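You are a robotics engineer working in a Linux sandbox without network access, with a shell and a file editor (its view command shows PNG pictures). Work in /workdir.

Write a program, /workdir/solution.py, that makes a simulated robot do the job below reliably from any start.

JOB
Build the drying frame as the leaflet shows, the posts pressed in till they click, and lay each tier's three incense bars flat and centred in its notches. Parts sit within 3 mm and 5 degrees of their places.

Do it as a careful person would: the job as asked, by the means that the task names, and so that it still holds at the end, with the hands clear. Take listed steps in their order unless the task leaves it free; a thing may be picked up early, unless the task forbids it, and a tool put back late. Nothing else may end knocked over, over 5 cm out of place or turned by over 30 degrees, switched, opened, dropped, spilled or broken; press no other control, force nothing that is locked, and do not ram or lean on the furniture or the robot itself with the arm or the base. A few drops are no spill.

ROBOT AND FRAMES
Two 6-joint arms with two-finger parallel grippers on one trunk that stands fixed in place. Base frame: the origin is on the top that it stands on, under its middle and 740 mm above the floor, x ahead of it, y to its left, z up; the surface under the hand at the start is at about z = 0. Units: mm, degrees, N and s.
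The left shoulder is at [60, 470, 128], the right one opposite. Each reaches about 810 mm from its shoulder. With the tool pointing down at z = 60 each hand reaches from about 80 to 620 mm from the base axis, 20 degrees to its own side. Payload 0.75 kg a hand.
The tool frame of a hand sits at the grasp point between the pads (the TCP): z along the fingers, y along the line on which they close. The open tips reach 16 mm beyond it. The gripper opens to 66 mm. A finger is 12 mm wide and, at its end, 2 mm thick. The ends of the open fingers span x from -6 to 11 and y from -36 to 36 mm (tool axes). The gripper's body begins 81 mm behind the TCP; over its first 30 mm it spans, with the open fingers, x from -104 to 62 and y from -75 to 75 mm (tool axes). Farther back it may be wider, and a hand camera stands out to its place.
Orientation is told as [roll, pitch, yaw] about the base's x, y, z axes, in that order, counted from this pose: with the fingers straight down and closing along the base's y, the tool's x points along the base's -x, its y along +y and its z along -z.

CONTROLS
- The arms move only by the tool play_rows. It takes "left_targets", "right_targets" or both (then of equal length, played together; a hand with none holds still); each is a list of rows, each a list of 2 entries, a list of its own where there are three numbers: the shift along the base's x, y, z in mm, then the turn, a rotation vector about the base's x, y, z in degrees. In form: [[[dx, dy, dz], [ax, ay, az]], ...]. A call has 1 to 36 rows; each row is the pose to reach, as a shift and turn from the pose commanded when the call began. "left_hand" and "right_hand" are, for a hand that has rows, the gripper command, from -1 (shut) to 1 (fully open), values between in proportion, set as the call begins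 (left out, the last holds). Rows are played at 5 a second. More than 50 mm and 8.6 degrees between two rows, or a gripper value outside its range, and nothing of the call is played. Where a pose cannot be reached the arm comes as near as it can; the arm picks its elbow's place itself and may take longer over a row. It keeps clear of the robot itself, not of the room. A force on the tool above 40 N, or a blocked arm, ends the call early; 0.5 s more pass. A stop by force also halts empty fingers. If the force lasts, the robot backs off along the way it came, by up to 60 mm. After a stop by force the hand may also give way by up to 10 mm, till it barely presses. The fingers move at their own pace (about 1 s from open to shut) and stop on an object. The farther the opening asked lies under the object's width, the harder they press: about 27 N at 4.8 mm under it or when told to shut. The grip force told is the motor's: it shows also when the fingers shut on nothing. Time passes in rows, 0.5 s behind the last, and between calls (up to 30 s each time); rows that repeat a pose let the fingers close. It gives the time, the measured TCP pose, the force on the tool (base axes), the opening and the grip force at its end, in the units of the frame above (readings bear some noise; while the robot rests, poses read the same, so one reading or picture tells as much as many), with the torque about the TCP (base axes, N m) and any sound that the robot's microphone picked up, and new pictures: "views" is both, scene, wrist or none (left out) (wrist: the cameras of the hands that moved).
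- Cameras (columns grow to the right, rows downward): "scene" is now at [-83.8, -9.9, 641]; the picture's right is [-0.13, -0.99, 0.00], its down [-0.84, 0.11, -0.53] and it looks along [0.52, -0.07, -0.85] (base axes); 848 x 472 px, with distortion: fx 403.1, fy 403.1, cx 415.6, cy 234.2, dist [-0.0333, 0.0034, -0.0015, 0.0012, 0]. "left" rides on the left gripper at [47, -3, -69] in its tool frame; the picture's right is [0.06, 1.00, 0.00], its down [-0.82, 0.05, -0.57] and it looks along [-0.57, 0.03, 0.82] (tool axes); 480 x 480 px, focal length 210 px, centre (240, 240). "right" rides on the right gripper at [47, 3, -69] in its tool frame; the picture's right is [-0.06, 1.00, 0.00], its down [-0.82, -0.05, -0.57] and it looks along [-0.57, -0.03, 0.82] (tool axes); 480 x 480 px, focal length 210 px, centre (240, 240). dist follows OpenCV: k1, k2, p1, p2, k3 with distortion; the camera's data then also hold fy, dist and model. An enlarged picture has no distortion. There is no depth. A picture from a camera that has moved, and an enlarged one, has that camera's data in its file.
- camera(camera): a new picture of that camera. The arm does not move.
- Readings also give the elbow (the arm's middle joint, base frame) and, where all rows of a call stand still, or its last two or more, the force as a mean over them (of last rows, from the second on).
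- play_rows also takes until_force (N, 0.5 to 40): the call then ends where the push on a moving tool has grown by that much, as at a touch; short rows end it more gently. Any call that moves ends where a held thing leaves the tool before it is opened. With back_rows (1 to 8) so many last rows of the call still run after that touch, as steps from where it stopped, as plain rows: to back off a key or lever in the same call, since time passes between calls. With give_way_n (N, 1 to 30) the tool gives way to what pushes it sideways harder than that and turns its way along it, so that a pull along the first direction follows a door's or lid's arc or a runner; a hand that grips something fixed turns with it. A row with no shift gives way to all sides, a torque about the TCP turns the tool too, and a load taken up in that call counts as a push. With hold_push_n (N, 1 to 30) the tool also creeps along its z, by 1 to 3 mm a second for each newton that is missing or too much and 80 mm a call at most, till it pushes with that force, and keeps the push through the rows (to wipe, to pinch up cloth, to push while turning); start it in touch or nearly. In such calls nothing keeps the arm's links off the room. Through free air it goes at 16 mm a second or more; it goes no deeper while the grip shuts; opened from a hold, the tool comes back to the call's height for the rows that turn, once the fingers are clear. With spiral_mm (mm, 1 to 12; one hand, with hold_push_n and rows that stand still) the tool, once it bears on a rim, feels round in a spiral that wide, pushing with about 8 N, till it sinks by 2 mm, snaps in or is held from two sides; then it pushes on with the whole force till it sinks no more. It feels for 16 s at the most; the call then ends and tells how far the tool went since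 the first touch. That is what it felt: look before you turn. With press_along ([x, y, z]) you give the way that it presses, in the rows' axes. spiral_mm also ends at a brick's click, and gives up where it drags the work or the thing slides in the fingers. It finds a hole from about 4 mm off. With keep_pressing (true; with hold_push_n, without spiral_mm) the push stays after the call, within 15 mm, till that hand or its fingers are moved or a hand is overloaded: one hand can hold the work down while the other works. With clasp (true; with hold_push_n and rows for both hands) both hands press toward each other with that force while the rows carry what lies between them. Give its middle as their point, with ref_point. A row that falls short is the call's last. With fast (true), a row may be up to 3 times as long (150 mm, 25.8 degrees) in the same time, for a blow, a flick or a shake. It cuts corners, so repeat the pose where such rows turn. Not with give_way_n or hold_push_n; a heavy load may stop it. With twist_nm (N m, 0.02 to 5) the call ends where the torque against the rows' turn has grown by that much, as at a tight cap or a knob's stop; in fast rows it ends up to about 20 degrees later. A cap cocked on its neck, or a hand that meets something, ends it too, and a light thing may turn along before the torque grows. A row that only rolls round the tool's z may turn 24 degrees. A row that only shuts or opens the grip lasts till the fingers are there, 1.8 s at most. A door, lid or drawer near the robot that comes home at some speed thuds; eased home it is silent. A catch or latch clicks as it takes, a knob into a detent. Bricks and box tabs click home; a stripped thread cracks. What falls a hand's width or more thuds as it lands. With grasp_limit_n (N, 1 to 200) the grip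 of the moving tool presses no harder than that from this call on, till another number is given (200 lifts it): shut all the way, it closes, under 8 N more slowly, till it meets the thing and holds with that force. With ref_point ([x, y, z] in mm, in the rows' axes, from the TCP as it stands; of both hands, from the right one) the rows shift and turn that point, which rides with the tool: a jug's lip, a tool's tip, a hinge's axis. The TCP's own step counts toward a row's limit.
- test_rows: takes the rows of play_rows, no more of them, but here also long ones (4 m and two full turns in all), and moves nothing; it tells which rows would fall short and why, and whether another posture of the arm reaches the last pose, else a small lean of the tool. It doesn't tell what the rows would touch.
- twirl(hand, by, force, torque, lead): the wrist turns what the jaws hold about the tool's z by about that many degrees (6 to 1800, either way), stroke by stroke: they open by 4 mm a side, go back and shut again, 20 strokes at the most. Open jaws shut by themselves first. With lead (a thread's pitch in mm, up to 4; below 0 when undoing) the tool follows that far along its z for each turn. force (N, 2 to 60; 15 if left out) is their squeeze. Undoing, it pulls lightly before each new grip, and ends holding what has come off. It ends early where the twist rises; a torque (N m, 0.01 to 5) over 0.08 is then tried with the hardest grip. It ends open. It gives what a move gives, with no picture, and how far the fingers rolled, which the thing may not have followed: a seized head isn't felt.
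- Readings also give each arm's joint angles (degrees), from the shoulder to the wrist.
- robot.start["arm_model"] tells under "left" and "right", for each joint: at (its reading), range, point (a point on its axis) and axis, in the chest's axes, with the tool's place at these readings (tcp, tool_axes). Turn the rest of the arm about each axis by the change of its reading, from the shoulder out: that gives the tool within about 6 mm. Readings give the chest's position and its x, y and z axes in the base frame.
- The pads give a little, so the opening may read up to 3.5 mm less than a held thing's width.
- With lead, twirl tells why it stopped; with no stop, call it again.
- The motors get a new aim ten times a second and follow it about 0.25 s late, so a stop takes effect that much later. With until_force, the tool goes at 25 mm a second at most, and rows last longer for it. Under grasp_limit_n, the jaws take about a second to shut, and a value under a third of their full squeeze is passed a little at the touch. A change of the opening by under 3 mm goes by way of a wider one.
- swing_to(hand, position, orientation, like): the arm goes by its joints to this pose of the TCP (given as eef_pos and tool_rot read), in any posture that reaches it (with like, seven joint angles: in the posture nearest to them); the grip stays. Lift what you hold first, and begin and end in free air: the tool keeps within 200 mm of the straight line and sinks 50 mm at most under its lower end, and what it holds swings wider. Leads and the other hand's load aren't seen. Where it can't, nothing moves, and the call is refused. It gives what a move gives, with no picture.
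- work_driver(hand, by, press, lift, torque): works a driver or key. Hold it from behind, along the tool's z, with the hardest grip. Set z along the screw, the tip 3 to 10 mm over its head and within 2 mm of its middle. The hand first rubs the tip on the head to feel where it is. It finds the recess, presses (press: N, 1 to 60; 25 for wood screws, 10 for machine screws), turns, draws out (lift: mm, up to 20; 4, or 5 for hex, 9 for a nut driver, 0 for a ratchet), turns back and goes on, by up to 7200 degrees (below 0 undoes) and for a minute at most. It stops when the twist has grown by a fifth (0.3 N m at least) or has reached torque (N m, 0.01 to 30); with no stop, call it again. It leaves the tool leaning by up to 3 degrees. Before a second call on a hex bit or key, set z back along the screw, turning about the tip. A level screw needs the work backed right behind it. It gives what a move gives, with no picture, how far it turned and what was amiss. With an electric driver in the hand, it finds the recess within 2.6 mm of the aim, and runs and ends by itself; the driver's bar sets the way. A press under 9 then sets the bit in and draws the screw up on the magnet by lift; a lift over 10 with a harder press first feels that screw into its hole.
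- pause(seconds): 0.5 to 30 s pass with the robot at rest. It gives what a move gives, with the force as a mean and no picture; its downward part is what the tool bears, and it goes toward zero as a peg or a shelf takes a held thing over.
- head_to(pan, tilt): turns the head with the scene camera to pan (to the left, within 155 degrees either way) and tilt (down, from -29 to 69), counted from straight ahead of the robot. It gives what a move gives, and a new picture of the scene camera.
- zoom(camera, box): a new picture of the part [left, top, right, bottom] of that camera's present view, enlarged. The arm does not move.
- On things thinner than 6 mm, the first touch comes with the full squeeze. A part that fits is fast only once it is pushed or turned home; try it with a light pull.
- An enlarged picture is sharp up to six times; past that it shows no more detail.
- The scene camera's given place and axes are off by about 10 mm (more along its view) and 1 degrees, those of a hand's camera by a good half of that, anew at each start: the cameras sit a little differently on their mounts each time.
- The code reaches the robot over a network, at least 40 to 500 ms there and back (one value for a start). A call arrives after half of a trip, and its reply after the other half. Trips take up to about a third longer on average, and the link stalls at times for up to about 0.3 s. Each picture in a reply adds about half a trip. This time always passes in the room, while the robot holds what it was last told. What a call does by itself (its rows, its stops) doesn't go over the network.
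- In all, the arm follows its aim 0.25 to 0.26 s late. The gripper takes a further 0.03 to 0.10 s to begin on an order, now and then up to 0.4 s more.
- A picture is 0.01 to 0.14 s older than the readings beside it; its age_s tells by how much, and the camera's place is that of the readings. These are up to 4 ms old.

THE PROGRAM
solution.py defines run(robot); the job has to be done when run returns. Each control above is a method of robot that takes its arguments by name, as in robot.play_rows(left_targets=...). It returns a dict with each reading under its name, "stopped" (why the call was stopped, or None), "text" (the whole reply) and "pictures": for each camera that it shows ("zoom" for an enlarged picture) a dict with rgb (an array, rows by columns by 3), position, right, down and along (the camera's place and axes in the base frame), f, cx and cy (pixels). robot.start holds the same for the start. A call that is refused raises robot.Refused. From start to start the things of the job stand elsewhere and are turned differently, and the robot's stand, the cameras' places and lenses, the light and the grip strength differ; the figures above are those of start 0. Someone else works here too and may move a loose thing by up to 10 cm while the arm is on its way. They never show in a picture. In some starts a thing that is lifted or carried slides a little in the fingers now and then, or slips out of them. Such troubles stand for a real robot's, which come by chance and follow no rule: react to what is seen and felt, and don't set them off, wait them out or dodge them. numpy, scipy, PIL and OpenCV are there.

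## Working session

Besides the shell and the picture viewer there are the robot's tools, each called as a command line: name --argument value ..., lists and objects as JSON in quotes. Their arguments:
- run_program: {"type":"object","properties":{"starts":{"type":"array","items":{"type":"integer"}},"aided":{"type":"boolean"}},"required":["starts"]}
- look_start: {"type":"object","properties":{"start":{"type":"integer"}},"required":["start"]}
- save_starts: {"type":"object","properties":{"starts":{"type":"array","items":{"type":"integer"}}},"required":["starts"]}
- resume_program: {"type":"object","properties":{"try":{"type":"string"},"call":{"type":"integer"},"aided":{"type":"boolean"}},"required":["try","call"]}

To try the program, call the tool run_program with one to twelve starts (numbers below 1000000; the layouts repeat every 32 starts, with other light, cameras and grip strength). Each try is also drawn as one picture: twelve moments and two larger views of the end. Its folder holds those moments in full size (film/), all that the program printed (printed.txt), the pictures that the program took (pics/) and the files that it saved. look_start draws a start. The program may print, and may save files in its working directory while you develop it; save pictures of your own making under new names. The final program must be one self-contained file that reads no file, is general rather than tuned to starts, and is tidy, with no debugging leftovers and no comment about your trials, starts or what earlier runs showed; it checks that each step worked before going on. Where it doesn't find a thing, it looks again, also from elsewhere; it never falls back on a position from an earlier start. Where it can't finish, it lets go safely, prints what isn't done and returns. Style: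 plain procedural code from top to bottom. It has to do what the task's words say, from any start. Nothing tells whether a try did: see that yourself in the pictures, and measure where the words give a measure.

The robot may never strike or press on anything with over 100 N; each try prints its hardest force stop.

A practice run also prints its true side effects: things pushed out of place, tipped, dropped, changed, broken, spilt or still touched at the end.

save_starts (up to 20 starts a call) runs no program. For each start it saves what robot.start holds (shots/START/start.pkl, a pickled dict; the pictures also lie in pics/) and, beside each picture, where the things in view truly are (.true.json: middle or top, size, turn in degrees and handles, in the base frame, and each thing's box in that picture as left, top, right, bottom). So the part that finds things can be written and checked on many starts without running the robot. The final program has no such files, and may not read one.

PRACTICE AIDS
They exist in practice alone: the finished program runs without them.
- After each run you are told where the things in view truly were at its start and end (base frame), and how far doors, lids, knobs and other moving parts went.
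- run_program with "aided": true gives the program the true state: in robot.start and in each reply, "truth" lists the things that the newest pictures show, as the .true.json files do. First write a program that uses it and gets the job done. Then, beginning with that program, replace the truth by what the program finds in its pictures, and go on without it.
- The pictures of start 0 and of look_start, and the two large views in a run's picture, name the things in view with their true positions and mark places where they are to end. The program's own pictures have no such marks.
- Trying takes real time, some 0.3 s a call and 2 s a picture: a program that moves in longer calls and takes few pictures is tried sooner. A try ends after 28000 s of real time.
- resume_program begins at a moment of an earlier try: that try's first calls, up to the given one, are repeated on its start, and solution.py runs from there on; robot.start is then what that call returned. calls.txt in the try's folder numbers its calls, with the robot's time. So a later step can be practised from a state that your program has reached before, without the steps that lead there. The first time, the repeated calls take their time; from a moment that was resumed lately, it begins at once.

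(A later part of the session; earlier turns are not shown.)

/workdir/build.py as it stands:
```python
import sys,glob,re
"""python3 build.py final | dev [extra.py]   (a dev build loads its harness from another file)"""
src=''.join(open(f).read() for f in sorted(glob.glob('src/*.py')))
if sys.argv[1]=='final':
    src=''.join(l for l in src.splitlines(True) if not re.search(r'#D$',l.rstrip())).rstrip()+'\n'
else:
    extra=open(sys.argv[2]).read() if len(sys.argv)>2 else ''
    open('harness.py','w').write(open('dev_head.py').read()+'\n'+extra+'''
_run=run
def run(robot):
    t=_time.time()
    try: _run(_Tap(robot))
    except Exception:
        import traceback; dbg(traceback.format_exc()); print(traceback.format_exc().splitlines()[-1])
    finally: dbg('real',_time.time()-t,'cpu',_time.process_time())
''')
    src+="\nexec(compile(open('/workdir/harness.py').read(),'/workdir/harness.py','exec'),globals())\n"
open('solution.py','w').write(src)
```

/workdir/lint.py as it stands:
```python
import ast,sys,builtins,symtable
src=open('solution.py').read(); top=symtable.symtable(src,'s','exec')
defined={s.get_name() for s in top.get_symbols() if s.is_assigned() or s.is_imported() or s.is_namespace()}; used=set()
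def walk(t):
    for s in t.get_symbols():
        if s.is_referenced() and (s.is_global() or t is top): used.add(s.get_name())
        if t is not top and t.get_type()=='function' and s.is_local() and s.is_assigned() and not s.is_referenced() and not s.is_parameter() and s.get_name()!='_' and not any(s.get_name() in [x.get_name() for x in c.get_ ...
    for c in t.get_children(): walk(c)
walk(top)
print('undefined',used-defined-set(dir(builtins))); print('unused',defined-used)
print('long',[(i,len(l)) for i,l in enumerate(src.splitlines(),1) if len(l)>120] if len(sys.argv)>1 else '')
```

```bash
cd /workdir; cat src/j_hands.py src/z_run.py
```

```text
# ---------------------------------------------------------------- picking and placing

# The doubt about a held part that sits as it was gripped, and about one that may have slid.
SNUG, SLIDDEN = [1.5, 0.7, 1, 1.2, 1.5, 1.2], [9, 0.7, 3, 1.2, 7, 1.2]


def look_at(arm, thing):
    """Measures with the hand's camera where a thing lies. Returns how far it is from where it was thought."""
    if stands(thing):
        doubt = level_doubt(thing.pose, 5, 0, 0.5, 1.5)
    elif lies_flat(thing.kind, thing.pose):
        doubt = level_doubt(thing.pose, 5, 3, 1.5 if thing.kind == "rail" else 0.5, 0.3)
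    else:
        doubt = level_doubt(thing.pose, 4, 2, 1, 1)
    view = hand_view(arm)
    body = test_place(view, thing.kind, thing.pose, doubt, without(world.things, thing))
    dbg("look", thing.kind, gap(thing.pose, body.pose), body.match, body.shown, body.score, body.in_sight)  #D
    snap("look", [view], [body])  #D
    if body.score < 0.4:
        forget(thing)
        raise Trouble(f"the {thing.kind} is not where it was")
    moved, thing.pose = norm(body.pose[:3, 3] - thing.pose[:3, 3]), body.pose
    return moved


def held_guess(arm, doubt):
    """The held part, free to shift and to swivel between the pads."""
    at_pads = arm.in_hand.copy()
    at_pads[:3, 3] = PAD
    return guess(tool(arm) @ at_pads, doubt, [(SHAPES[arm.load.kind], inv(at_pads) @ arm.in_hand)])


def find_load(arm, views, others):
    """Fits the held part where it should be and, in case it has slid, wherever a view finds it."""
    options = [held_guess(arm, SNUG)]
    fit(views, options, others, sought=[])
    for view in views:
        options.append(held_guess(arm, SLIDDEN))
        search(view, options[-1], blocks_of(others))
        fit(views, options[-1:], others, sought=[])
    merits = [held.match @ held.shown for held in options]
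    dbg("load", *[f"{held.doubt @ held.steps} {held.match} {merit:.0f} |" for held, merit in zip(options, merits)])  #D
    merits[0] *= 1.04
    return options[np.argmax(merits)]


def take_in(arm, held):
    arm.in_hand = inv(tool(arm)) @ held.pose @ held.parts[0][1]


def grasp(plan):
    arm, thing = plan.arm, plan.thing
    thing.pose = plan.pose
    set_grip(arm, plan.width)
    go_to(arm, shift(z=HOVER) @ thing.pose @ plan.approach)
    if look_at(arm, thing) > 6:
        go_straight(arm, shift(z=HOVER) @ thing.pose @ plan.approach)
        look_at(arm, thing)
    propped = not (stands(thing) or lies_flat(thing.kind, thing.pose))
    target = shift(z=-1.5 * propped) @ thing.pose @ plan.approach
    top = corners_of(SHAPES[thing.kind], thing.pose)[:, 2].max()
    settle(arm, shift(z=min(top + 5 - carry(target, TIP_CORNERS)[:, 2].min(), HOVER)) @ target, [PAD], 1.2)
    miss = go_straight(arm, target, 8, free=False)
    dbg("down", miss)  #D
    if norm(miss) > 6.5:
        raise Trouble(f"the fingers do not get down to the {thing.kind}")
    set_grip(arm, 0, grasp_limit_n=12 if thing.kind in TIERS else 200)
    play(arm, [arm.command] * 3)
    dbg("shut", opening(arm), world.reading[arm.name + "_finger_force"], gap(target, tool(arm)))  #D
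    width = opening(arm) + 1
    fits = abs(width - held_width(thing.kind, plan.grip)) <= 2.2
    if not fits and not (thing.kind in TIERS and abs(width - 13) < 4):
        set_grip(arm, max(plan.width, width + 5))
        forget(thing)
        raise Trouble(f"the {thing.kind} does not lie between the fingers as it should")
    arm.load, arm.in_hand = thing, shift(*(inv(tool(arm)) @ target)[:3, 3] * [1, 0, 1]) @ inv(plan.grip)
    arm.setbacks = 0
    if not fits:
        arm.in_hand = arm.in_hand @ turn("x", 90 - 2 * roll_of(thing.kind, thing.pose))
        raise Trouble(f"the {thing.kind} has rolled over between the fingers")


def pick(plan):
    grasp(plan)
    go_straight(plan.arm, shift(z=28) @ tool(plan.arm), 8, free=False)


def aim(arm, slot):
    """Measures how the part sits in the hand and where the frame is, as this arm reckons places.
    Returns the tool pose that puts the part in its slot."""
    hand = hand_view(arm)
    bars = parts_of(laid_bars())
    load = [(SHAPES[arm.load.kind], tool(arm) @ arm.in_hand)]
    scene = scene_view(np.vstack([corners_of(SHAPES["base"], world.base.pose), corners_of(*load[0])]))
    locate_frame(scene, bars + load)
    frame = guess(world.base.pose, [2.5, 2.5, 2, 0.4, 0.4, 0.6], frame_parts())
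    fit([hand], [frame], bars + load, sought=[])
    scene.eye = guess(frame.pose @ inv(world.base.pose) @ scene.eye.pose, np.zeros(6))
    held = find_load(arm, [scene, hand], bars + [(part, frame.pose @ at) for part, at in frame.parts])
    scene.eye = guess(scene.eye.pose, [4, 4, 4, 0.3, 0.3, 0.5])
    fit([scene, hand], [frame, held], bars, sought=[])
    dbg("aim frame", frame.doubt @ frame.steps, frame.match, frame.shown, "held", held.doubt @ held.steps, held.match, held.shown)  #D
    snap("aim", [scene, hand], [frame, held])  #D
    if held.match @ held.shown < 0.4 * max(held.shown.sum(), 50):
        raise Trouble(f"it is unclear how the {arm.load.kind} sits in the hand")
    take_in(arm, held)
    return frame.pose @ slot @ inv(arm.in_hand)


def ends_of(arm):
    """The two ends of the held part, in the tool frame."""
    return carry(arm.in_hand, np.outer([-0.45, 0.45], [SHAPES[arm.load.kind].size[0], 0, 0]))


def let_go(arm):
    thing, arm.load = arm.load, None
    thing.pose = tool(arm) @ arm.in_hand
    set_grip(arm, opening(arm) + 9)
    play(arm, [arm.command] * 2)


def height_over(arm, goal):
    return (carry(tool(arm), [PAD]) - carry(goal, [PAD]))[0, 2]


def work_down(arm, goal, height):
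    """Bears down on the held part and sways it till it has sunk to that height over its goal."""
    for force, sway in ((4, 2.5), (5, 4), (7, 5), (9, 6.5)):
        if height_over(arm, goal) > height and arm.load.kind not in TIERS:
            push_down(arm, shift(z=height_over(arm, goal)) @ goal, force, sway)
            dbg("sway", force, gap(goal, tool(arm)), world.reading[arm.name + "_force"])  #D
    return height_over(arm, goal) <= height


def press_home(arm, goal):
    """Presses the held post into its hole, ever harder, till it clicks."""
    for force in (3, 5, 7, 10, 13, 16):
        if not world.snapped:
            push_down(arm, goal, force, 3 * (force > 7))
            dbg("press", force, gap(goal, tool(arm)), world.reading[arm.name + "_force"], world.snapped)  #D
    push_down(arm, tool(arm), 0)
    return world.snapped


def line_up(arm, slot, height):
    """Brings the held part to that height over its slot. Returns the tool pose for the slot itself."""
    for _ in range(5):
        goal = aim(arm, slot)
        above = shift(z=height) @ goal
        far = miss_of(arm, above, ends_of(arm))
        if far > 14 or room_at(arm, joints_for(arm, above), opening(arm), obstacles(arm))[0] < 0:
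            go_to(arm, shift(z=8) @ above)
        else:
            settle(arm, above, ends_of(arm), 1.2)
        if far < 3:
            break
    if far > 6:
        raise Trouble(f"the {arm.load.kind} does not come over its place")
    return goal


def put_in(arm, goal, entry):
    """Lowers the held part into its place. Tells whether it got home."""
    world.snapped = False
    go_straight(arm, shift(z=entry - 9) @ goal, 5, free=False)
    dbg("entered", gap(shift(z=entry - 9) @ goal, tool(arm))[:3], world.reading[arm.name + "_force"])  #D
    if not work_down(arm, goal, entry - 5.5):
        return False
    if height_over(arm, goal) > 0:
        go_straight(arm, shift(z=-1) @ goal, 10, free=False)
    dbg("seated", gap(goal, tool(arm))[:3], world.reading[arm.name + "_force"], world.snapped)  #D
    return press_home(arm, goal) if arm.load.kind == "post" else work_down(arm, goal, 3.5)


def place(arm, slot):
    thing = arm.load
    entry = entry_height(thing.kind, slot)
    go_to(arm, shift(z=entry + 15) @ world.base.pose @ slot @ inv(arm.in_hand))
    for _ in range(3):
        goal = line_up(arm, slot, entry + 7)
        if put_in(arm, goal, entry):
            let_go(arm)
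            thing.slot, thing.pose, world.corrections = slot, world.base.pose @ slot, 0
            return
        seated = height_over(arm, goal) < 3
        go_straight(arm, shift(z=entry + 15) @ goal, 8, free=False)
        if seated and thing.kind == "post" and not thing.foot_known:
            arm.in_hand, thing.foot_known = arm.in_hand @ turn("z", 180), True
            raise Trouble("the post does not click with this end down")
    raise Trouble(f"the {thing.kind} does not go in")


def lay_down(arm, spot):
    """Sets the held part down. One that is set down tilted tips over as the fingers draw back, and is sought anew."""
    thing, goal = arm.load, spot @ inv(arm.in_hand)
    go_to(arm, shift(z=25) @ goal)
    go_straight(arm, shift(z=-1.5) @ goal, 6, free=False)
    tipping = roll_of(thing.kind, DOWN @ arm.in_hand) != 0 or abs(spot[2, 0]) > 0.2
    let_go(arm)
    thing.pose = laid_flat(thing.kind, spot)
    if tipping:
        world.sure = False
        forget(thing)
        go_straight(arm, shift(z=4) @ tool(arm) @ shift(z=-30), 5, free=False)


def put_aside(arm):
    """Sets the held part down on a free spot of the table, as flat as the grip allows."""
    thing, grips = arm.load, inv(arm.in_hand)[None]
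    roll, part = roll_of(thing.kind, DOWN @ arm.in_hand), SHAPES[thing.kind]
    tilts = [turn("y", side * pitch) for pitch in (0, 2, 4, 8, 25, 50, 75) for side in (1, -1)]
    spots = [spot @ shift(z=-corners_of(part, tilt)[:, 2].min() - part.size[2] / 2) @ tilt
             for tilt, spot in product(tilts, free_spots(thing))]
    stops = (table_costs(arm, thing, spot, grips, (10,)) for spot in spots)
    for stop in [tipping_costs(arm, thing, roll, grips)] if roll else stops:
        if np.isfinite(stop.cost[0]):
            return lay_down(arm, stop.pose[0])
    raise Trouble(f"there is no spot to put the {thing.kind} down")


def drag(plan):
    """The soft arm bears on the part with a few newtons when it is sent a little too deep."""
    arm, thing = plan.arm, plan.thing
    set_grip(arm, 0)
    go_to(arm, shift(z=HOVER) @ thing.pose @ plan.touch)
    look_at(arm, thing)
    touch = thing.pose @ plan.touch
    settle(arm, shift(z=8) @ touch, [PAD], 1.2)
    go_straight(arm, shift(z=-5) @ touch, 6, free=False)
    dbg("drag", gap(touch, tool(arm)), world.reading[arm.name + "_force"])  #D
    snap("drag", [hand_view(arm)], [])  #D
    go_straight(arm, shift(*plan.stroke[:2], -5) @ touch, 8, free=False)
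    dbg("dragged", gap(touch, tool(arm)), world.reading[arm.name + "_force"])  #D
    snap("drag", [hand_view(arm)], [])  #D
    go_straight(arm, shift(z=20) @ tool(arm), 8, free=False)
    thing.pose, world.sure = shift(*plan.stroke) @ thing.pose, False


def fetch(kind, slots):
    """Brings a part of that kind to one of the slots, or takes a step toward that."""
    due = [thing for thing in loose_things() if thing.kind == kind]
    if not due:
        raise Trouble(f"no {kind} is in sight")
    plan = plan_next(due, slots)
    if plan:
        dbg("plan", plan.thing.kind, plan.arm.name, plan.cost, plan.pose[:3, 3], plan.grip[:3, 3], plan.grip[:3, 2], plan.width, plan.in_frame, plan.goal[:3, 3])  #D
        pick(plan)
        return (place if plan.in_frame else lay_down)(plan.arm, plan.goal)
    for plan in filter(None, map(plan_drag, due)):
        dbg("plan", "drag", plan.arm.name, plan.thing.pose[:3, 3], plan.stroke, plan.touch[:3, 3], plan.touch[:3, 2])  #D
        return drag(plan)
    for thing in due:
        forget(thing)
    raise Trouble(f"there is no way to bring a {kind} to its place")


def deliver(arm, slots):
    """Puts the held part into the slot that suits the grip best, or down if there is none."""
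    options = [slot_costs(arm, arm.load, slot, inv(arm.in_hand)[None]) for slot in slots]
    best = min(options, key=lambda each: each.cost[0], default=None)
    arm.setbacks += 1
    if best and np.isfinite(best.cost[0]) and arm.setbacks <= 2 and not roll_of(arm.load.kind, DOWN @ arm.in_hand):
        place(arm, best.pose[0])
    else:
        put_aside(arm)


def put_right(thing, found):
    """Takes hold of a part that sits in the frame but not quite in its place, and moves it by what it is off."""
    slot, correction = thing.slot, gap(found, thing.pose)
    thing.slot, thing.pose = None, found
    world.corrections += 1
    try:
        plan = plan_move([thing], [slot])
        if not np.isfinite(plan.cost):
            raise Trouble(f"a {thing.kind} that is not quite in its place is out of reach")
        grasp(plan)
        goal = nudged(thing.pose, correction) @ inv(plan.arm.in_hand)
        if thing.kind == "rail":
            work_down(plan.arm, goal, 0.5)
        else:
            settle(plan.arm, shift(z=0.5) @ goal, ends_of(plan.arm), 0.7)
        dbg("put right", correction, gap(goal, tool(plan.arm)))  #D
    finally:
        for arm in [arm for arm in world.arms if arm.load is thing]:
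            let_go(arm)
        forget(thing)
        add_thing(thing.kind, world.base.pose @ slot, slot)
    park(plan.arm)


def measure_placed(view, thing):
    others = without(world.things, thing)
    if thing.kind == "rail":
        return test_threaded(view, thing.slot, others)
    doubt = (1, 0, 2, 0.5) if thing.kind == "post" else (5, 1.5, 0.2, 0.2)
    return test_place(view, thing.kind, thing.pose, level_doubt(thing.pose, *doubt), others)


def check_placed():
    """Measures the uppermost parts of the frame, and the bars under its uppermost rails, and sees to the first
    that is amiss. Tells whether all is well."""
    view = scene_view(corners_of(SHAPES["base"], shift(z=30) @ world.base.pose) + CORNERS * [0, 0, 50])
    locate_frame(view, parts_of(laid_bars()))
    begun = [placed_in(*step) for step in STEPS if placed_in(*step)]
    uppermost = begun[-1] if begun else []
    covered = begun[-2] if len(begun) > 2 and uppermost[0].kind == "rail" else []
    for thing in uppermost + covered:
        body, on_top = measure_placed(view, thing), thing.kind == uppermost[0].kind
        along, across, up, _, _, askew = six_of(inv(thing.pose) @ body.pose)
        dbg("placed", thing.kind, six_of(inv(thing.pose) @ body.pose), body.match, body.shown, body.score, body.in_sight)  #D
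        snap("placed", [view], [body])  #D
        if on_top and thing.kind != "post" and body.score < 0.3:
            forget(thing)
            raise Trouble(f"a {thing.kind} is not in its place")
        if on_top and thing.kind in TIERS and (abs(along) > 10 or abs(across) > 3.5 or abs(askew) > 3):
            thing.slot, thing.pose = None, body.pose
            return False
        off_centre = np.hypot(along, across) > min(2.1 + 0.2 * world.corrections + 0.3 * (not on_top), 3)
        if thing.kind == "rail" and up > 2.5 or thing.kind in TIERS and off_centre and (on_top or body.score > 0.6):
            put_right(thing, body.pose)
            return False
    return True


# ---------------------------------------------------------------- the job

HEAD_TILT = 64
MOST_MISHAPS, MOST_MOVES = 8, 60


def wake_up(robot):
    world.robot, world.reading, world.random = robot, robot.start, np.random.default_rng(0)
    world.things, world.mirages, world.balance, world.scene_error = [], [], {}, np.eye(4)
    world.snapped, world.upset, world.corrections = False, False, 0
    world.arms = [new_arm(name) for name in SIDES]
    for arm in world.arms:
        arm.mount, arm.parked = built_mount(arm), True
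        arm.rest = joints_for(arm, shift(290, 400 * SIDES[arm.name], 275) @ DOWN)
        make_view(arm.name, robot.start["pictures"][arm.name], np.eye(4), np.zeros(6))
        follow(arm, joint_line(joints(arm), arm.rest))


def look_closer(view):
    """Enlarges the places where a missing part may lie."""
    for kind, part in SHAPES.items():
        for pose in likely_places(view, part, 0, lacking(kind) + 2) if lacking(kind) else []:
            if lacking(kind):
                find_missing(scene_view(carry(pose, CORNERS * (part.size / 2 + 20))))


def look_around():
    """Looks for the missing things in enlarged parts of the scene, straight ahead and to both sides."""
    for pan in (0, 35, -35):
        if any(map(lacking, NEEDED)):
            aim_head(pan, HEAD_TILT)
        for left in (0.25, 0, 0.5):
            for top in (0, 0.25, 0.5):
                if any(map(lacking, NEEDED)):
                    find_missing(zoom_view(np.array([left, top, left + 0.5, top + 0.5]) * np.tile(world.scene.size, 2)))
    if world.pan:
        aim_head(0, HEAD_TILT)


def look_from_above():
    """Looks for the missing things with the hands' cameras, round the frame and all over the table."""
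    x, y = world.base.pose[:2, 3]
    for arm in [arm for arm in world.arms if not arm.load]:
        side = SIDES[arm.name]
        for point in ((x, y), (x + 60, y + 170 * side), (520, 400 * side), (250, 330 * side), (120, 150 * side)):
            for pose in varied_viewpoints(arm, np.array([*point, 0]), 2) if any(map(lacking, NEEDED)) else []:
                go_to(arm, pose)
                find_missing(hand_view(arm))
        park(arm)


def find_base():
    world.things = []
    aim_head(0, HEAD_TILT)
    view = scene_view()
    find_table(view)
    find_lying(view, "base")
    if lacking("base"):
        look_around()
    if lacking("base"):
        raise Trouble("the base is not in sight")
    world.base = things_of("base")[0]
    world.base.pose = shift(*world.base.pose[:3, 3]) @ turn("z", (heading(world.base.pose) + 90) % 180 - 90)


def measure_room():
    """Sets the scene camera by the base and measures the table and the leaflet. The things have to be sought anew."""
    world.things = [world.base]
    calibrate_scene()
    view = scene_view()
    find_table(view)
    find_leaflet(view)
    dbg("room", world.far, world.right, world.leaflet)  #D


def get_bearings():
    """Finds the room and the things, and learns the true places of the cameras and hands."""
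    find_base()
    measure_room()
    find_missing(scene_view())
    look_around()
    world.right, first_seen = max(world.right, -600), world.base.pose
    calibrate_arms()
    again = test_place(scene_view(), "base", first_seen, level_doubt(first_seen, 1, 0.3, 1, 0.3), [])
    dbg("base again", gap(first_seen, again.pose), again.score)  #D
    if again.score < 0.5:
        raise Trouble("the base has been moved")
    measure_room()
    survey()


def survey():
    """Checks what is known against a new picture and looks for all that is missing."""
    view, world.mirages = scene_view(), []
    find_frame(view)
    forget_moved(view)
    if world.upset:
        look_closer(view)
    else:
        find_missing(view)
    look_around()
    look_from_above()
    world.sure = True
    dbg([(t.kind, t.pose[:2, 3].round().tolist(), round(heading(t.pose))) for t in loose_things()])  #D


def withdraw(arm):
    """After a mishap: finds out whether the hand still holds its part, and takes it out of the way."""
    thing, arm.load = arm.load, None
    if thing:
        set_grip(arm, 0)
        play(arm, [arm.command] * 5)
        if opening(arm) > EMPTY:
            arm.load = thing
        else:
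            forget(thing)
    park(arm)


def advance():
    """Checks the uppermost parts of the frame and moves one more part. Tells whether the frame is finished."""
    if not world.sure:
        world.upset = True
        survey()
    checkpoint()  #D
    if not check_placed():
        return False
    if not steps_left():
        return True
    kind, tier = steps_left()[0]
    slots = free_slots(kind, tier)[:1 if kind == "post" else None]
    loaded = [arm for arm in world.arms if arm.load]
    if loaded:
        deliver(loaded[0], slots if loaded[0].load.kind == kind else [])
    else:
        fetch(kind, slots)
    park(*world.arms)
    return False


def persist(step):
    """Does a step; after each mishap it takes the hands away and tries again."""
    for world.mishaps in range(MOST_MISHAPS + 1):
        try:
            for arm in world.arms if world.mishaps else []:
                withdraw(arm)
            return step()
        except (Trouble, world.robot.Refused) as trouble:
            print("Mishap:", trouble)
            world.sure = False
            dbg("MISHAP", trouble)  #D
    raise Trouble("too many mishaps in a row")


def let_go_safely():
    for arm in world.arms:
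        if arm.load:
            put_aside(arm)
        park(arm)


def run(robot):
    wake_up(robot)
    try:
        persist(get_bearings)
        for _ in range(MOST_MOVES):
            if persist(advance):
                print("The frame is built and filled.")
                return
        raise Trouble("the parts do not stay in their places")
    except Trouble as trouble:
        left = [STEPS[step] for step in steps_left()] or ["the last check"]
        print(f"Giving up: {trouble}. Not done: {', '.join(left)}.")
    try:
        persist(let_go_safely)
    except Trouble:
        print("The hands could not be taken clear.")
```

```bash
cd /workdir; rm -rf old/src_031; cp -r src old/src_031; python3 build.py dev; (time python3 mock.py 1 18) 2>&1 | tail -12; python3 build.py final; python3 lint.py x | tail -20; grep -n "dbg\|snap(\|checkpoint\|#D\|open(" solution.py; wc solution.py; free -g; df -h /workdir | tail -1
```

```text
[0 630.0] plan red right 3.45 [ 288.  -134.     5.5] [ 2.49  0.   12.99] [-0.26  0.   -0.97] 39.00 True [34.   0.  60.5]
[0 676.2] plan rail right 0.43 [ 454. -401.   14.] [-10.51   0.     9.49] [-0.26  0.   -0.97] 46.00 True [  0. -60.  82.]
[0 724.2] plan rail left 14.26 [639. 255.  14.] [-10.51   0.    16.49] [-0.26  0.   -0.97] 32.00 True [ 0. 60. 82.]
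[0 778.0] plan yellow right 0.68 [ 198.  -245.     5.5] [ 2.49  0.   12.99] [-0.26  0.   -0.97] 39.00 True [-34.    0.   88.5]
[0 824.6] plan yellow right 0.76 [ 245.  -322.     5.5] [11.83  0.   12.81] [-0.38  0.   -0.92] 39.00 True [34.   0.  88.5]
[0 868.0] plan yellow right 2.20 [  58.  -158.     5.5] [ 9.04  0.   12.89] [-0.13  0.   -0.99] 39.00 True [ 0.   0.  88.5]
The frame is built and filled.
18 calls 310 cpu 27.61151671409607

real	0m51.323s
user	0m50.489s
sys	0m0.704s
unused local bar_shape x
unused local finger_shape faces
unused local likely_places across
unused local test_holder parts
unused local examine upright
unused local arm_boxes frames
unused local way_between lasts
unused local table_costs around
unused local tipping_costs rise
unused local free_spots size
unused local plan_move grips
unused local plan_move spot
unused local plan_move stops
unused local plan_drag length
unused local plan_drag height
unused local plan_drag level
unused local put_aside part
undefined set()
unused {'run'}
long []
 2102 12910 98980 solution.py
               total        used        free      shared  buff/cache   available
Mem:               3           0           3           0           0           3
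Swap:              0           0           0
/dev/vda        252G  6.2G   75G   8% /
```

run_program --starts '[20,21,22,23,24,25]'

```text
start 20: the program ran to its end; ended at 1227 s after 539 calls; force stops 0; side effects: none; picture: runs/031_start20/film.png
truly, at the start (base frame, mm): drying frame base middle [409.0, -41.0, 12.0], turned -88.0 degrees; notched rail middle [392.0, 96.0, 14.0], turned 2.0 degrees; notched rail middle [422.0, -186.0, 14.0], turned -178.0 degrees; fresh pine bar middle [135.0, 88.0, 6.0], turned -108.0 degrees; fresh pine bar middle [227.0, 193.0, 6.0], turned -73.0 degrees; fresh pine bar middle [286.0, 143.0, 6.0], turned -90.0 degrees; notched rail middle [430.0, 161.0, 14.0], turned -4.0 degrees; notched rail middle [507.0, -236.0, 14.0], turned 1.0 degrees; fresh rose bar middle [210.0, -58.0, 6.0], turned -91.0 degrees; fresh rose bar middle [251.0, -18.0, 6.0], turned -88.0 degrees; fresh rose bar middle [293.0, -43.0, 6.0], turned -92.0 degrees; notched rail middle [451.0, 391.0, 14.0], turned -32.0 degrees; notched rail middle [458.0, -329.0, 14.0], turned 18.0 degrees; fresh sandalwood bar middle [62.0, -185.0, 6.0], turned -174.0 degrees; fresh sandalwood bar middle [328.0, -324.0, 6.0], turned -97.0 degrees; fresh sandalwood bar middle [245.0, -256.0, 6.0], turned -115.0 degrees
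truly, at the end (base frame, mm): drying frame base middle [409.0, -42.0, 12.0], turned -88.0 degrees; notched rail middle [407.0, 18.0, 94.0], turned 3.0 degrees; notched rail middle [412.0, -101.0, 66.0], turned -178.0 degrees; fresh pine bar middle [408.0, -42.0, 45.0], turned -88.0 degrees; fresh pine bar middle [376.0, -43.0, 45.0], turned 92.0 degrees; fresh pine bar middle [443.0, -42.0, 45.0], turned 93.0 degrees; notched rail middle [407.0, 18.0, 38.0], turned 2.0 degrees; notched rail middle [412.0, -102.0, 94.0], turned 2.0 degrees; fresh rose bar middle [409.0, -42.0, 73.0], turned -88.0 degrees; fresh rose bar middle [444.0, -40.0, 73.0], turned 92.0 degrees; fresh rose bar middle [376.0, -43.0, 73.0], turned 92.0 degrees; notched rail middle [407.0, 18.0, 66.0], turned -178.0 degrees; notched rail middle [412.0, -101.0, 38.0], turned -178.0 degrees; fresh sandalwood bar middle [376.0, -43.0, 101.0], turned 93.0 degrees; fresh sandalwood bar middle [443.0, -43.0, 101.0], turned 93.0 degrees; fresh sandalwood bar middle [410.0, -43.0, 101.0], turned 92.0 degrees
Mishap: the rail is not where it was
The frame is built and filled.

start 21: the program ran to its end; ended at 1219 s after 539 calls; force stops 0; side effects: none; picture: runs/031_start21/film.png
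truly, at the start (base frame, mm): drying frame base middle [386.0, 3.0, 12.0], turned -88.0 degrees; notched rail middle [362.0, 146.0, 14.0], turned 0.0 degrees; notched rail middle [401.0, -141.0, 14.0], turned 6.0 degrees; fresh pine bar middle [76.0, 259.0, 6.0], turned 67.0 degrees; fresh pine bar middle [163.0, 284.0, 6.0], turned -84.0 degrees; fresh pine bar middle [234.0, 220.0, 6.0], turned -90.0 degrees; notched rail middle [-36.0, 178.0, 14.0], turned 80.0 degrees; notched rail middle [344.0, -200.0, 14.0], turned 1.0 degrees; fresh rose bar middle [112.0, -54.0, 6.0], turned -95.0 degrees; fresh rose bar middle [178.0, 19.0, 6.0], turned -78.0 degrees; fresh rose bar middle [260.0, -36.0, 6.0], turned -91.0 degrees; notched rail middle [334.0, 253.0, 14.0], turned 163.0 degrees; notched rail middle [328.0, -240.0, 14.0], turned 1.0 degrees; fresh sandalwood bar middle [70.0, -215.0, 6.0], turned -148.0 degrees; fresh sandalwood bar middle [411.0, -322.0, 6.0], turned 169.0 degrees; fresh sandalwood bar middle [182.0, -297.0, 6.0], turned -3.0 degrees
truly, at the end (base frame, mm): drying frame base middle [385.0, 5.0, 12.0], turned -88.0 degrees; notched rail middle [388.0, -55.0, 66.0], turned 2.0 degrees; notched rail middle [387.0, -54.0, 38.0], turned -178.0 degrees; fresh pine bar middle [386.0, 5.0, 45.0], turned -88.0 degrees; fresh pine bar middle [351.0, 5.0, 45.0], turned -88.0 degrees; fresh pine bar middle [419.0, 8.0, 45.0], turned -88.0 degrees; notched rail middle [383.0, 66.0, 66.0], turned -178.0 degrees; notched rail middle [387.0, -54.0, 94.0], turned -178.0 degrees; fresh rose bar middle [420.0, 8.0, 73.0], turned -88.0 degrees; fresh rose bar middle [385.0, 6.0, 73.0], turned 92.0 degrees; fresh rose bar middle [352.0, 5.0, 73.0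], turned 92.0 degrees; notched rail middle [383.0, 65.0, 38.0], turned 2.0 degrees; notched rail middle [383.0, 66.0, 94.0], turned 2.0 degrees; fresh sandalwood bar middle [420.0, 7.0, 101.0], turned 92.0 degrees; fresh sandalwood bar middle [384.0, 6.0, 101.0], turned -88.0 degrees; fresh sandalwood bar middle [351.0, 6.0, 101.0], turned -88.0 degrees
The frame is built and filled.

start 22: the program ran to its end; ended at 1349 s after 569 calls; force stops 0; side effects: none; picture: runs/031_start22/film.png
truly, at the start (base frame, mm): drying frame base middle [422.0, -57.0, 12.0], turned -88.0 degrees; notched rail middle [434.0, 89.0, 14.0], turned -6.0 degrees; notched rail middle [430.0, -192.0, 14.0], turned 0.0 degrees; fresh pine bar middle [113.0, 222.0, 6.0], turned -53.0 degrees; fresh pine bar middle [140.0, 30.0, 6.0], turned -88.0 degrees; fresh pine bar middle [318.0, 158.0, 6.0], turned -97.0 degrees; notched rail middle [443.0, 158.0, 14.0], turned -178.0 degrees; notched rail middle [400.0, -244.0, 14.0], turned -2.0 degrees; fresh rose bar middle [206.0, -13.0, 6.0], turned -89.0 degrees; fresh rose bar middle [243.0, -59.0, 6.0], turned -89.0 degrees; fresh rose bar middle [285.0, -25.0, 6.0], turned -95.0 degrees; notched rail middle [426.0, 222.0, 14.0], turned 6.0 degrees; notched rail middle [441.0, -391.0, 14.0], turned 94.0 degrees; fresh sandalwood bar middle [144.0, -239.0, 6.0], turned -108.0 degrees; fresh sandalwood bar middle [216.0, -284.0, 6.0], turned -81.0 degrees; fresh sandalwood bar middle [294.0, -247.0, 6.0], turned -87.0 degrees
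truly, at the end (base frame, mm): drying frame base middle [424.0, -57.0, 12.0], turned -88.0 degrees; notched rail middle [422.0, 3.0, 66.0], turned 1.0 degrees; notched rail middle [426.0, -117.0, 94.0], turned -179.0 degrees; fresh pine bar middle [457.0, -56.0, 45.0], turned 92.0 degrees; fresh pine bar middle [423.0, -57.0, 45.0], turned 91.0 degrees; fresh pine bar middle [389.0, -58.0, 45.0], turned 92.0 degrees; notched rail middle [422.0, 2.0, 38.0], turned -178.0 degrees; notched rail middle [425.0, -117.0, 66.0], turned 1.0 degrees; fresh rose bar middle [458.0, -56.0, 73.0], turned 91.0 degrees; fresh rose bar middle [389.0, -59.0, 73.0], turned -89.0 degrees; fresh rose bar middle [424.0, -56.0, 73.0], turned -89.0 degrees; notched rail middle [423.0, 2.0, 94.0], turned 2.0 degrees; notched rail middle [425.0, -117.0, 38.0], turned 1.0 degrees; fresh sandalwood bar middle [391.0, -58.0, 101.0], turned 91.0 degrees; fresh sandalwood bar middle [424.0, -59.0, 101.0], turned 92.0 degrees; fresh sandalwood bar middle [458.0, -55.0, 101.0], turned -88.0 degrees
Mishap: the rail is not where it was
The frame is built and filled.

start 23: the program ran to its end; ended at 1349 s after 607 calls; force stops 0; side effects: none; picture: runs/031_start23/film.png
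truly, at the start (base frame, mm): drying frame base middle [419.0, -48.0, 12.0], turned -179.0 degrees; notched rail middle [387.0, 92.0, 14.0], turned 12.0 degrees; notched rail middle [402.0, -184.0, 14.0], turned -169.0 degrees; fresh pine bar middle [135.0, 122.0, 6.0], turned -79.0 degrees; fresh pine bar middle [209.0, 287.0, 6.0], turned 14.0 degrees; fresh pine bar middle [287.0, 155.0, 6.0], turned -90.0 degrees; notched rail middle [395.0, 158.0, 14.0], turned -5.0 degrees; notched rail middle [360.0, -381.0, 14.0], turned -79.0 degrees; fresh rose bar middle [185.0, -4.0, 6.0], turned -91.0 degrees; fresh rose bar middle [247.0, 31.0, 6.0], turned 88.0 degrees; fresh rose bar middle [290.0, -60.0, 6.0], turned -90.0 degrees; notched rail middle [442.0, 243.0, 14.0], turned 4.0 degrees; notched rail middle [586.0, -306.0, 14.0], turned -170.0 degrees; fresh sandalwood bar middle [95.0, -98.0, 6.0], turned -91.0 degrees; fresh sandalwood bar middle [157.0, -244.0, 6.0], turned -108.0 degrees; fresh sandalwood bar middle [238.0, -251.0, 6.0], turned -88.0 degrees
truly, at the end (base frame, mm): drying frame base middle [419.0, -48.0, 12.0], turned -179.0 degrees; notched rail middle [360.0, -49.0, 94.0], turned 91.0 degrees; notched rail middle [480.0, -46.0, 38.0], turned -89.0 degrees; fresh pine bar middle [419.0, -48.0, 45.0], turned -179.0 degrees; fresh pine bar middle [417.0, -15.0, 45.0], turned -179.0 degrees; fresh pine bar middle [420.0, -81.0, 45.0], turned 1.0 degrees; notched rail middle [360.0, -50.0, 66.0], turned -89.0 degrees; notched rail middle [360.0, -49.0, 38.0], turned -89.0 degrees; fresh rose bar middle [421.0, -47.0, 73.0], turned 2.0 degrees; fresh rose bar middle [420.0, -81.0, 73.0], turned -179.0 degrees; fresh rose bar middle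 [419.0, -14.0, 73.0], turned 1.0 degrees; notched rail middle [479.0, -47.0, 66.0], turned -89.0 degrees; notched rail middle [480.0, -47.0, 94.0], turned -89.0 degrees; fresh sandalwood bar middle [420.0, -14.0, 101.0], turned -179.0 degrees; fresh sandalwood bar middle [420.0, -81.0, 101.0], turned 1.0 degrees; fresh sandalwood bar middle [420.0, -46.0, 101.0], turned 1.0 degrees
The frame is built and filled.

start 24: the program ran to its end; ended at 1285 s after 600 calls; force stops 0; side effects: none; picture: runs/031_start24/film.png
truly, at the start (base frame, mm): drying frame base middle [354.0, -42.0, 12.0], turned -95.0 degrees; notched rail middle [344.0, 102.0, 14.0], turned -6.0 degrees; notched rail middle [366.0, -191.0, 14.0], turned 2.0 degrees; fresh pine bar middle [102.0, 219.0, 6.0], turned 1.0 degrees; fresh pine bar middle [159.0, 88.0, 6.0], turned -176.0 degrees; fresh pine bar middle [318.0, 360.0, 6.0], turned 165.0 degrees; notched rail middle [387.0, 179.0, 14.0], turned -5.0 degrees; notched rail middle [365.0, -239.0, 14.0], turned -4.0 degrees; fresh rose bar middle [109.0, -51.0, 6.0], turned -102.0 degrees; fresh rose bar middle [165.0, -32.0, 6.0], turned -83.0 degrees; fresh rose bar middle [211.0, -39.0, 6.0], turned -93.0 degrees; notched rail middle [126.0, 323.0, 14.0], turned 26.0 degrees; notched rail middle [336.0, -305.0, 14.0], turned 1.0 degrees; fresh sandalwood bar middle [77.0, -210.0, 6.0], turned -150.0 degrees; fresh sandalwood bar middle [317.0, -406.0, 6.0], turned -157.0 degrees; fresh sandalwood bar middle [202.0, -276.0, 6.0], turned -99.0 degrees
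truly, at the end (base frame, mm): drying frame base middle [354.0, -40.0, 12.0], turned -95.0 degrees; notched rail middle [359.0, 19.0, 94.0], turned 175.0 degrees; notched rail middle [349.0, -100.0, 94.0], turned 175.0 degrees; fresh pine bar middle [321.0, -39.0, 45.0], turned 85.0 degrees; fresh pine bar middle [354.0, -40.0, 45.0], turned -95.0 degrees; fresh pine bar middle [386.0, -43.0, 45.0], turned 85.0 degrees; notched rail middle [359.0, 19.0, 38.0], turned -5.0 degrees; notched rail middle [350.0, -100.0, 66.0], turned 175.0 degrees; fresh rose bar middle [387.0, -44.0, 73.0], turned 85.0 degrees; fresh rose bar middle [354.0, -40.0, 73.0], turned 86.0 degrees; fresh rose bar middle [321.0, -37.0, 73.0], turned -95.0 degrees; notched rail middle [359.0, 20.0, 66.0], turned 175.0 degrees; notched rail middle [349.0, -100.0, 38.0], turned -5.0 degrees; fresh sandalwood bar middle [321.0, -37.0, 101.0], turned 85.0 degrees; fresh sandalwood bar middle [355.0, -39.0, 101.0], turned 85.0 degrees; fresh sandalwood bar middle [388.0, -42.0, 101.0], turned 85.0 degrees
Mishap: the fingers do not get down to the rail
Mishap: the left arm fell short
Mishap: the fingers do not get down to the rail
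Mishap: the rail has slipped out
The frame is built and filled.

start 25: the program ran to its end; ended at 1377 s after 599 calls; force stops 0; side effects: none; picture: runs/031_start25/film.png
truly, at the start (base frame, mm): drying frame base middle [426.0, 14.0, 12.0], turned -85.0 degrees; notched rail middle [474.0, 415.0, 14.0], turned -172.0 degrees; notched rail middle [455.0, -331.0, 14.0], turned -40.0 degrees; fresh pine bar middle [52.0, 151.0, 6.0], turned 88.0 degrees; fresh pine bar middle [171.0, 202.0, 6.0], turned 59.0 degrees; fresh pine bar middle [281.0, 198.0, 6.0], turned -95.0 degrees; notched rail middle [414.0, 179.0, 14.0], turned 2.0 degrees; notched rail middle [430.0, -157.0, 14.0], turned -18.0 degrees; fresh rose bar middle [169.0, 22.0, 6.0], turned -106.0 degrees; fresh rose bar middle [242.0, -6.0, 6.0], turned -85.0 degrees; fresh rose bar middle [283.0, -2.0, 6.0], turned -91.0 degrees; notched rail middle [423.0, 229.0, 14.0], turned -5.0 degrees; notched rail middle [404.0, -232.0, 14.0], turned -1.0 degrees; fresh sandalwood bar middle [21.0, -125.0, 6.0], turned 148.0 degrees; fresh sandalwood bar middle [173.0, -189.0, 6.0], turned -128.0 degrees; fresh sandalwood bar middle [275.0, -226.0, 6.0], turned -96.0 degrees
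truly, at the end (base frame, mm): drying frame base middle [427.0, 14.0, 12.0], turned -86.0 degrees; notched rail middle [423.0, 73.0, 38.0], turned 4.0 degrees; notched rail middle [431.0, -45.0, 94.0], turned 4.0 degrees; fresh pine bar middle [461.0, 16.0, 45.0], turned 95.0 degrees; fresh pine bar middle [428.0, 15.0, 45.0], turned -85.0 degrees; fresh pine bar middle [393.0, 12.0, 45.0], turned -86.0 degrees; notched rail middle [422.0, 74.0, 66.0], turned 4.0 degrees; notched rail middle [432.0, -45.0, 66.0], turned 4.0 degrees; fresh rose bar middle [394.0, 12.0, 73.0], turned 95.0 degrees; fresh rose bar middle [427.0, 14.0, 73.0], turned -85.0 degrees; fresh rose bar middle [462.0, 16.0, 73.0], turned -85.0 degrees; notched rail middle [422.0, 74.0, 94.0], turned -176.0 degrees; notched rail middle [432.0, -45.0, 38.0], turned 4.0 degrees; fresh sandalwood bar middle [427.0, 15.0, 101.0], turned 94.0 degrees; fresh sandalwood bar middle [460.0, 17.0, 101.0], turned 94.0 degrees; fresh sandalwood bar middle [394.0, 13.0, 101.0], turned -86.0 degrees
Mishap: the rail has slipped out
Mishap: the rail is not where it was
The frame is built and filled.
```

```bash
cd /workdir; cp solution.py old/solution_031.py; cat chk.py; ls runs/031_start24 runs/031_start24/film; ls runs/031_start24/pics | wc -l; cat runs/031_start24/printed.txt; head -5 runs/031_start24/calls.txt
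```

```text
exec(open('rp.py').read())
for d in sorted(glob.glob(f'runs/{sys.argv[1]}*')):
    run=d[5:]; L=load(run); T=[r['truth'] for n,k,r in L if n=='zoom' and r.get('truth')][-1]; T=T['things'] if isinstance(T,dict) else T
    b=[t for t in T if 'base' in t['name']][0]; rails=np.array([t['centre'] for t in T if 'rail' in t['name'] and t['centre'][2]>30])
    if len(rails)<6: print(run,'rails',len(rails)); continue
    ctr=(rails[:,:2].mean(0)*2+b['centre'][:2])/3; dv=rails[rails[:,1]>ctr[1]].mean(0)-rails[rails[:,1]<ctr[1]].mean(0); R=turn('z',np.degrees(np.arctan2(-dv[0],dv[1])))[:2,:2]
    e=[]
    for t in T:
        if 'bar' in t['name']:
            o=R.T@(t['centre'][:2]-ctr); z={'p':45,'r':73,'s':101}[t['name'][6]]; e.append(norm([o[0]-34*round(o[0]/34),o[1],t['centre'][2]-z]))
    txt=open(d+'/dbg.txt').read()
    print(run,len(e),np.sort(e)[::-1][:3].round(1),'railz',sorted(rails[:,2].astype(int).tolist()),{k:txt.count(k) for k in('put right','sway','MISHAP','thud','STOPPED','snap','REFUSED','False [')if txt.count(k)})
runs/031_start24:
calls.txt
film
film.png
pics
printed.txt
solution.py

runs/031_start24/film:
00_0s.png
01_44s.png
02_92s.png
03_155s.png
04_220s.png
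05_311s.png
06_435s.png
07_601s.png
08_784s.png
09_974s.png
10_1140s.png
11_1285s.png
308
Mishap: the fingers do not get down to the rail
Mishap: the left arm fell short
Mishap: the fingers do not get down to the rail
Mishap: the rail has slipped out
The frame is built and filled.
1 3.7 s play_rows
2 7.5 s play_rows
3 8.7 s head_to
4 8.9 s zoom
5 11.0 s zoom
```

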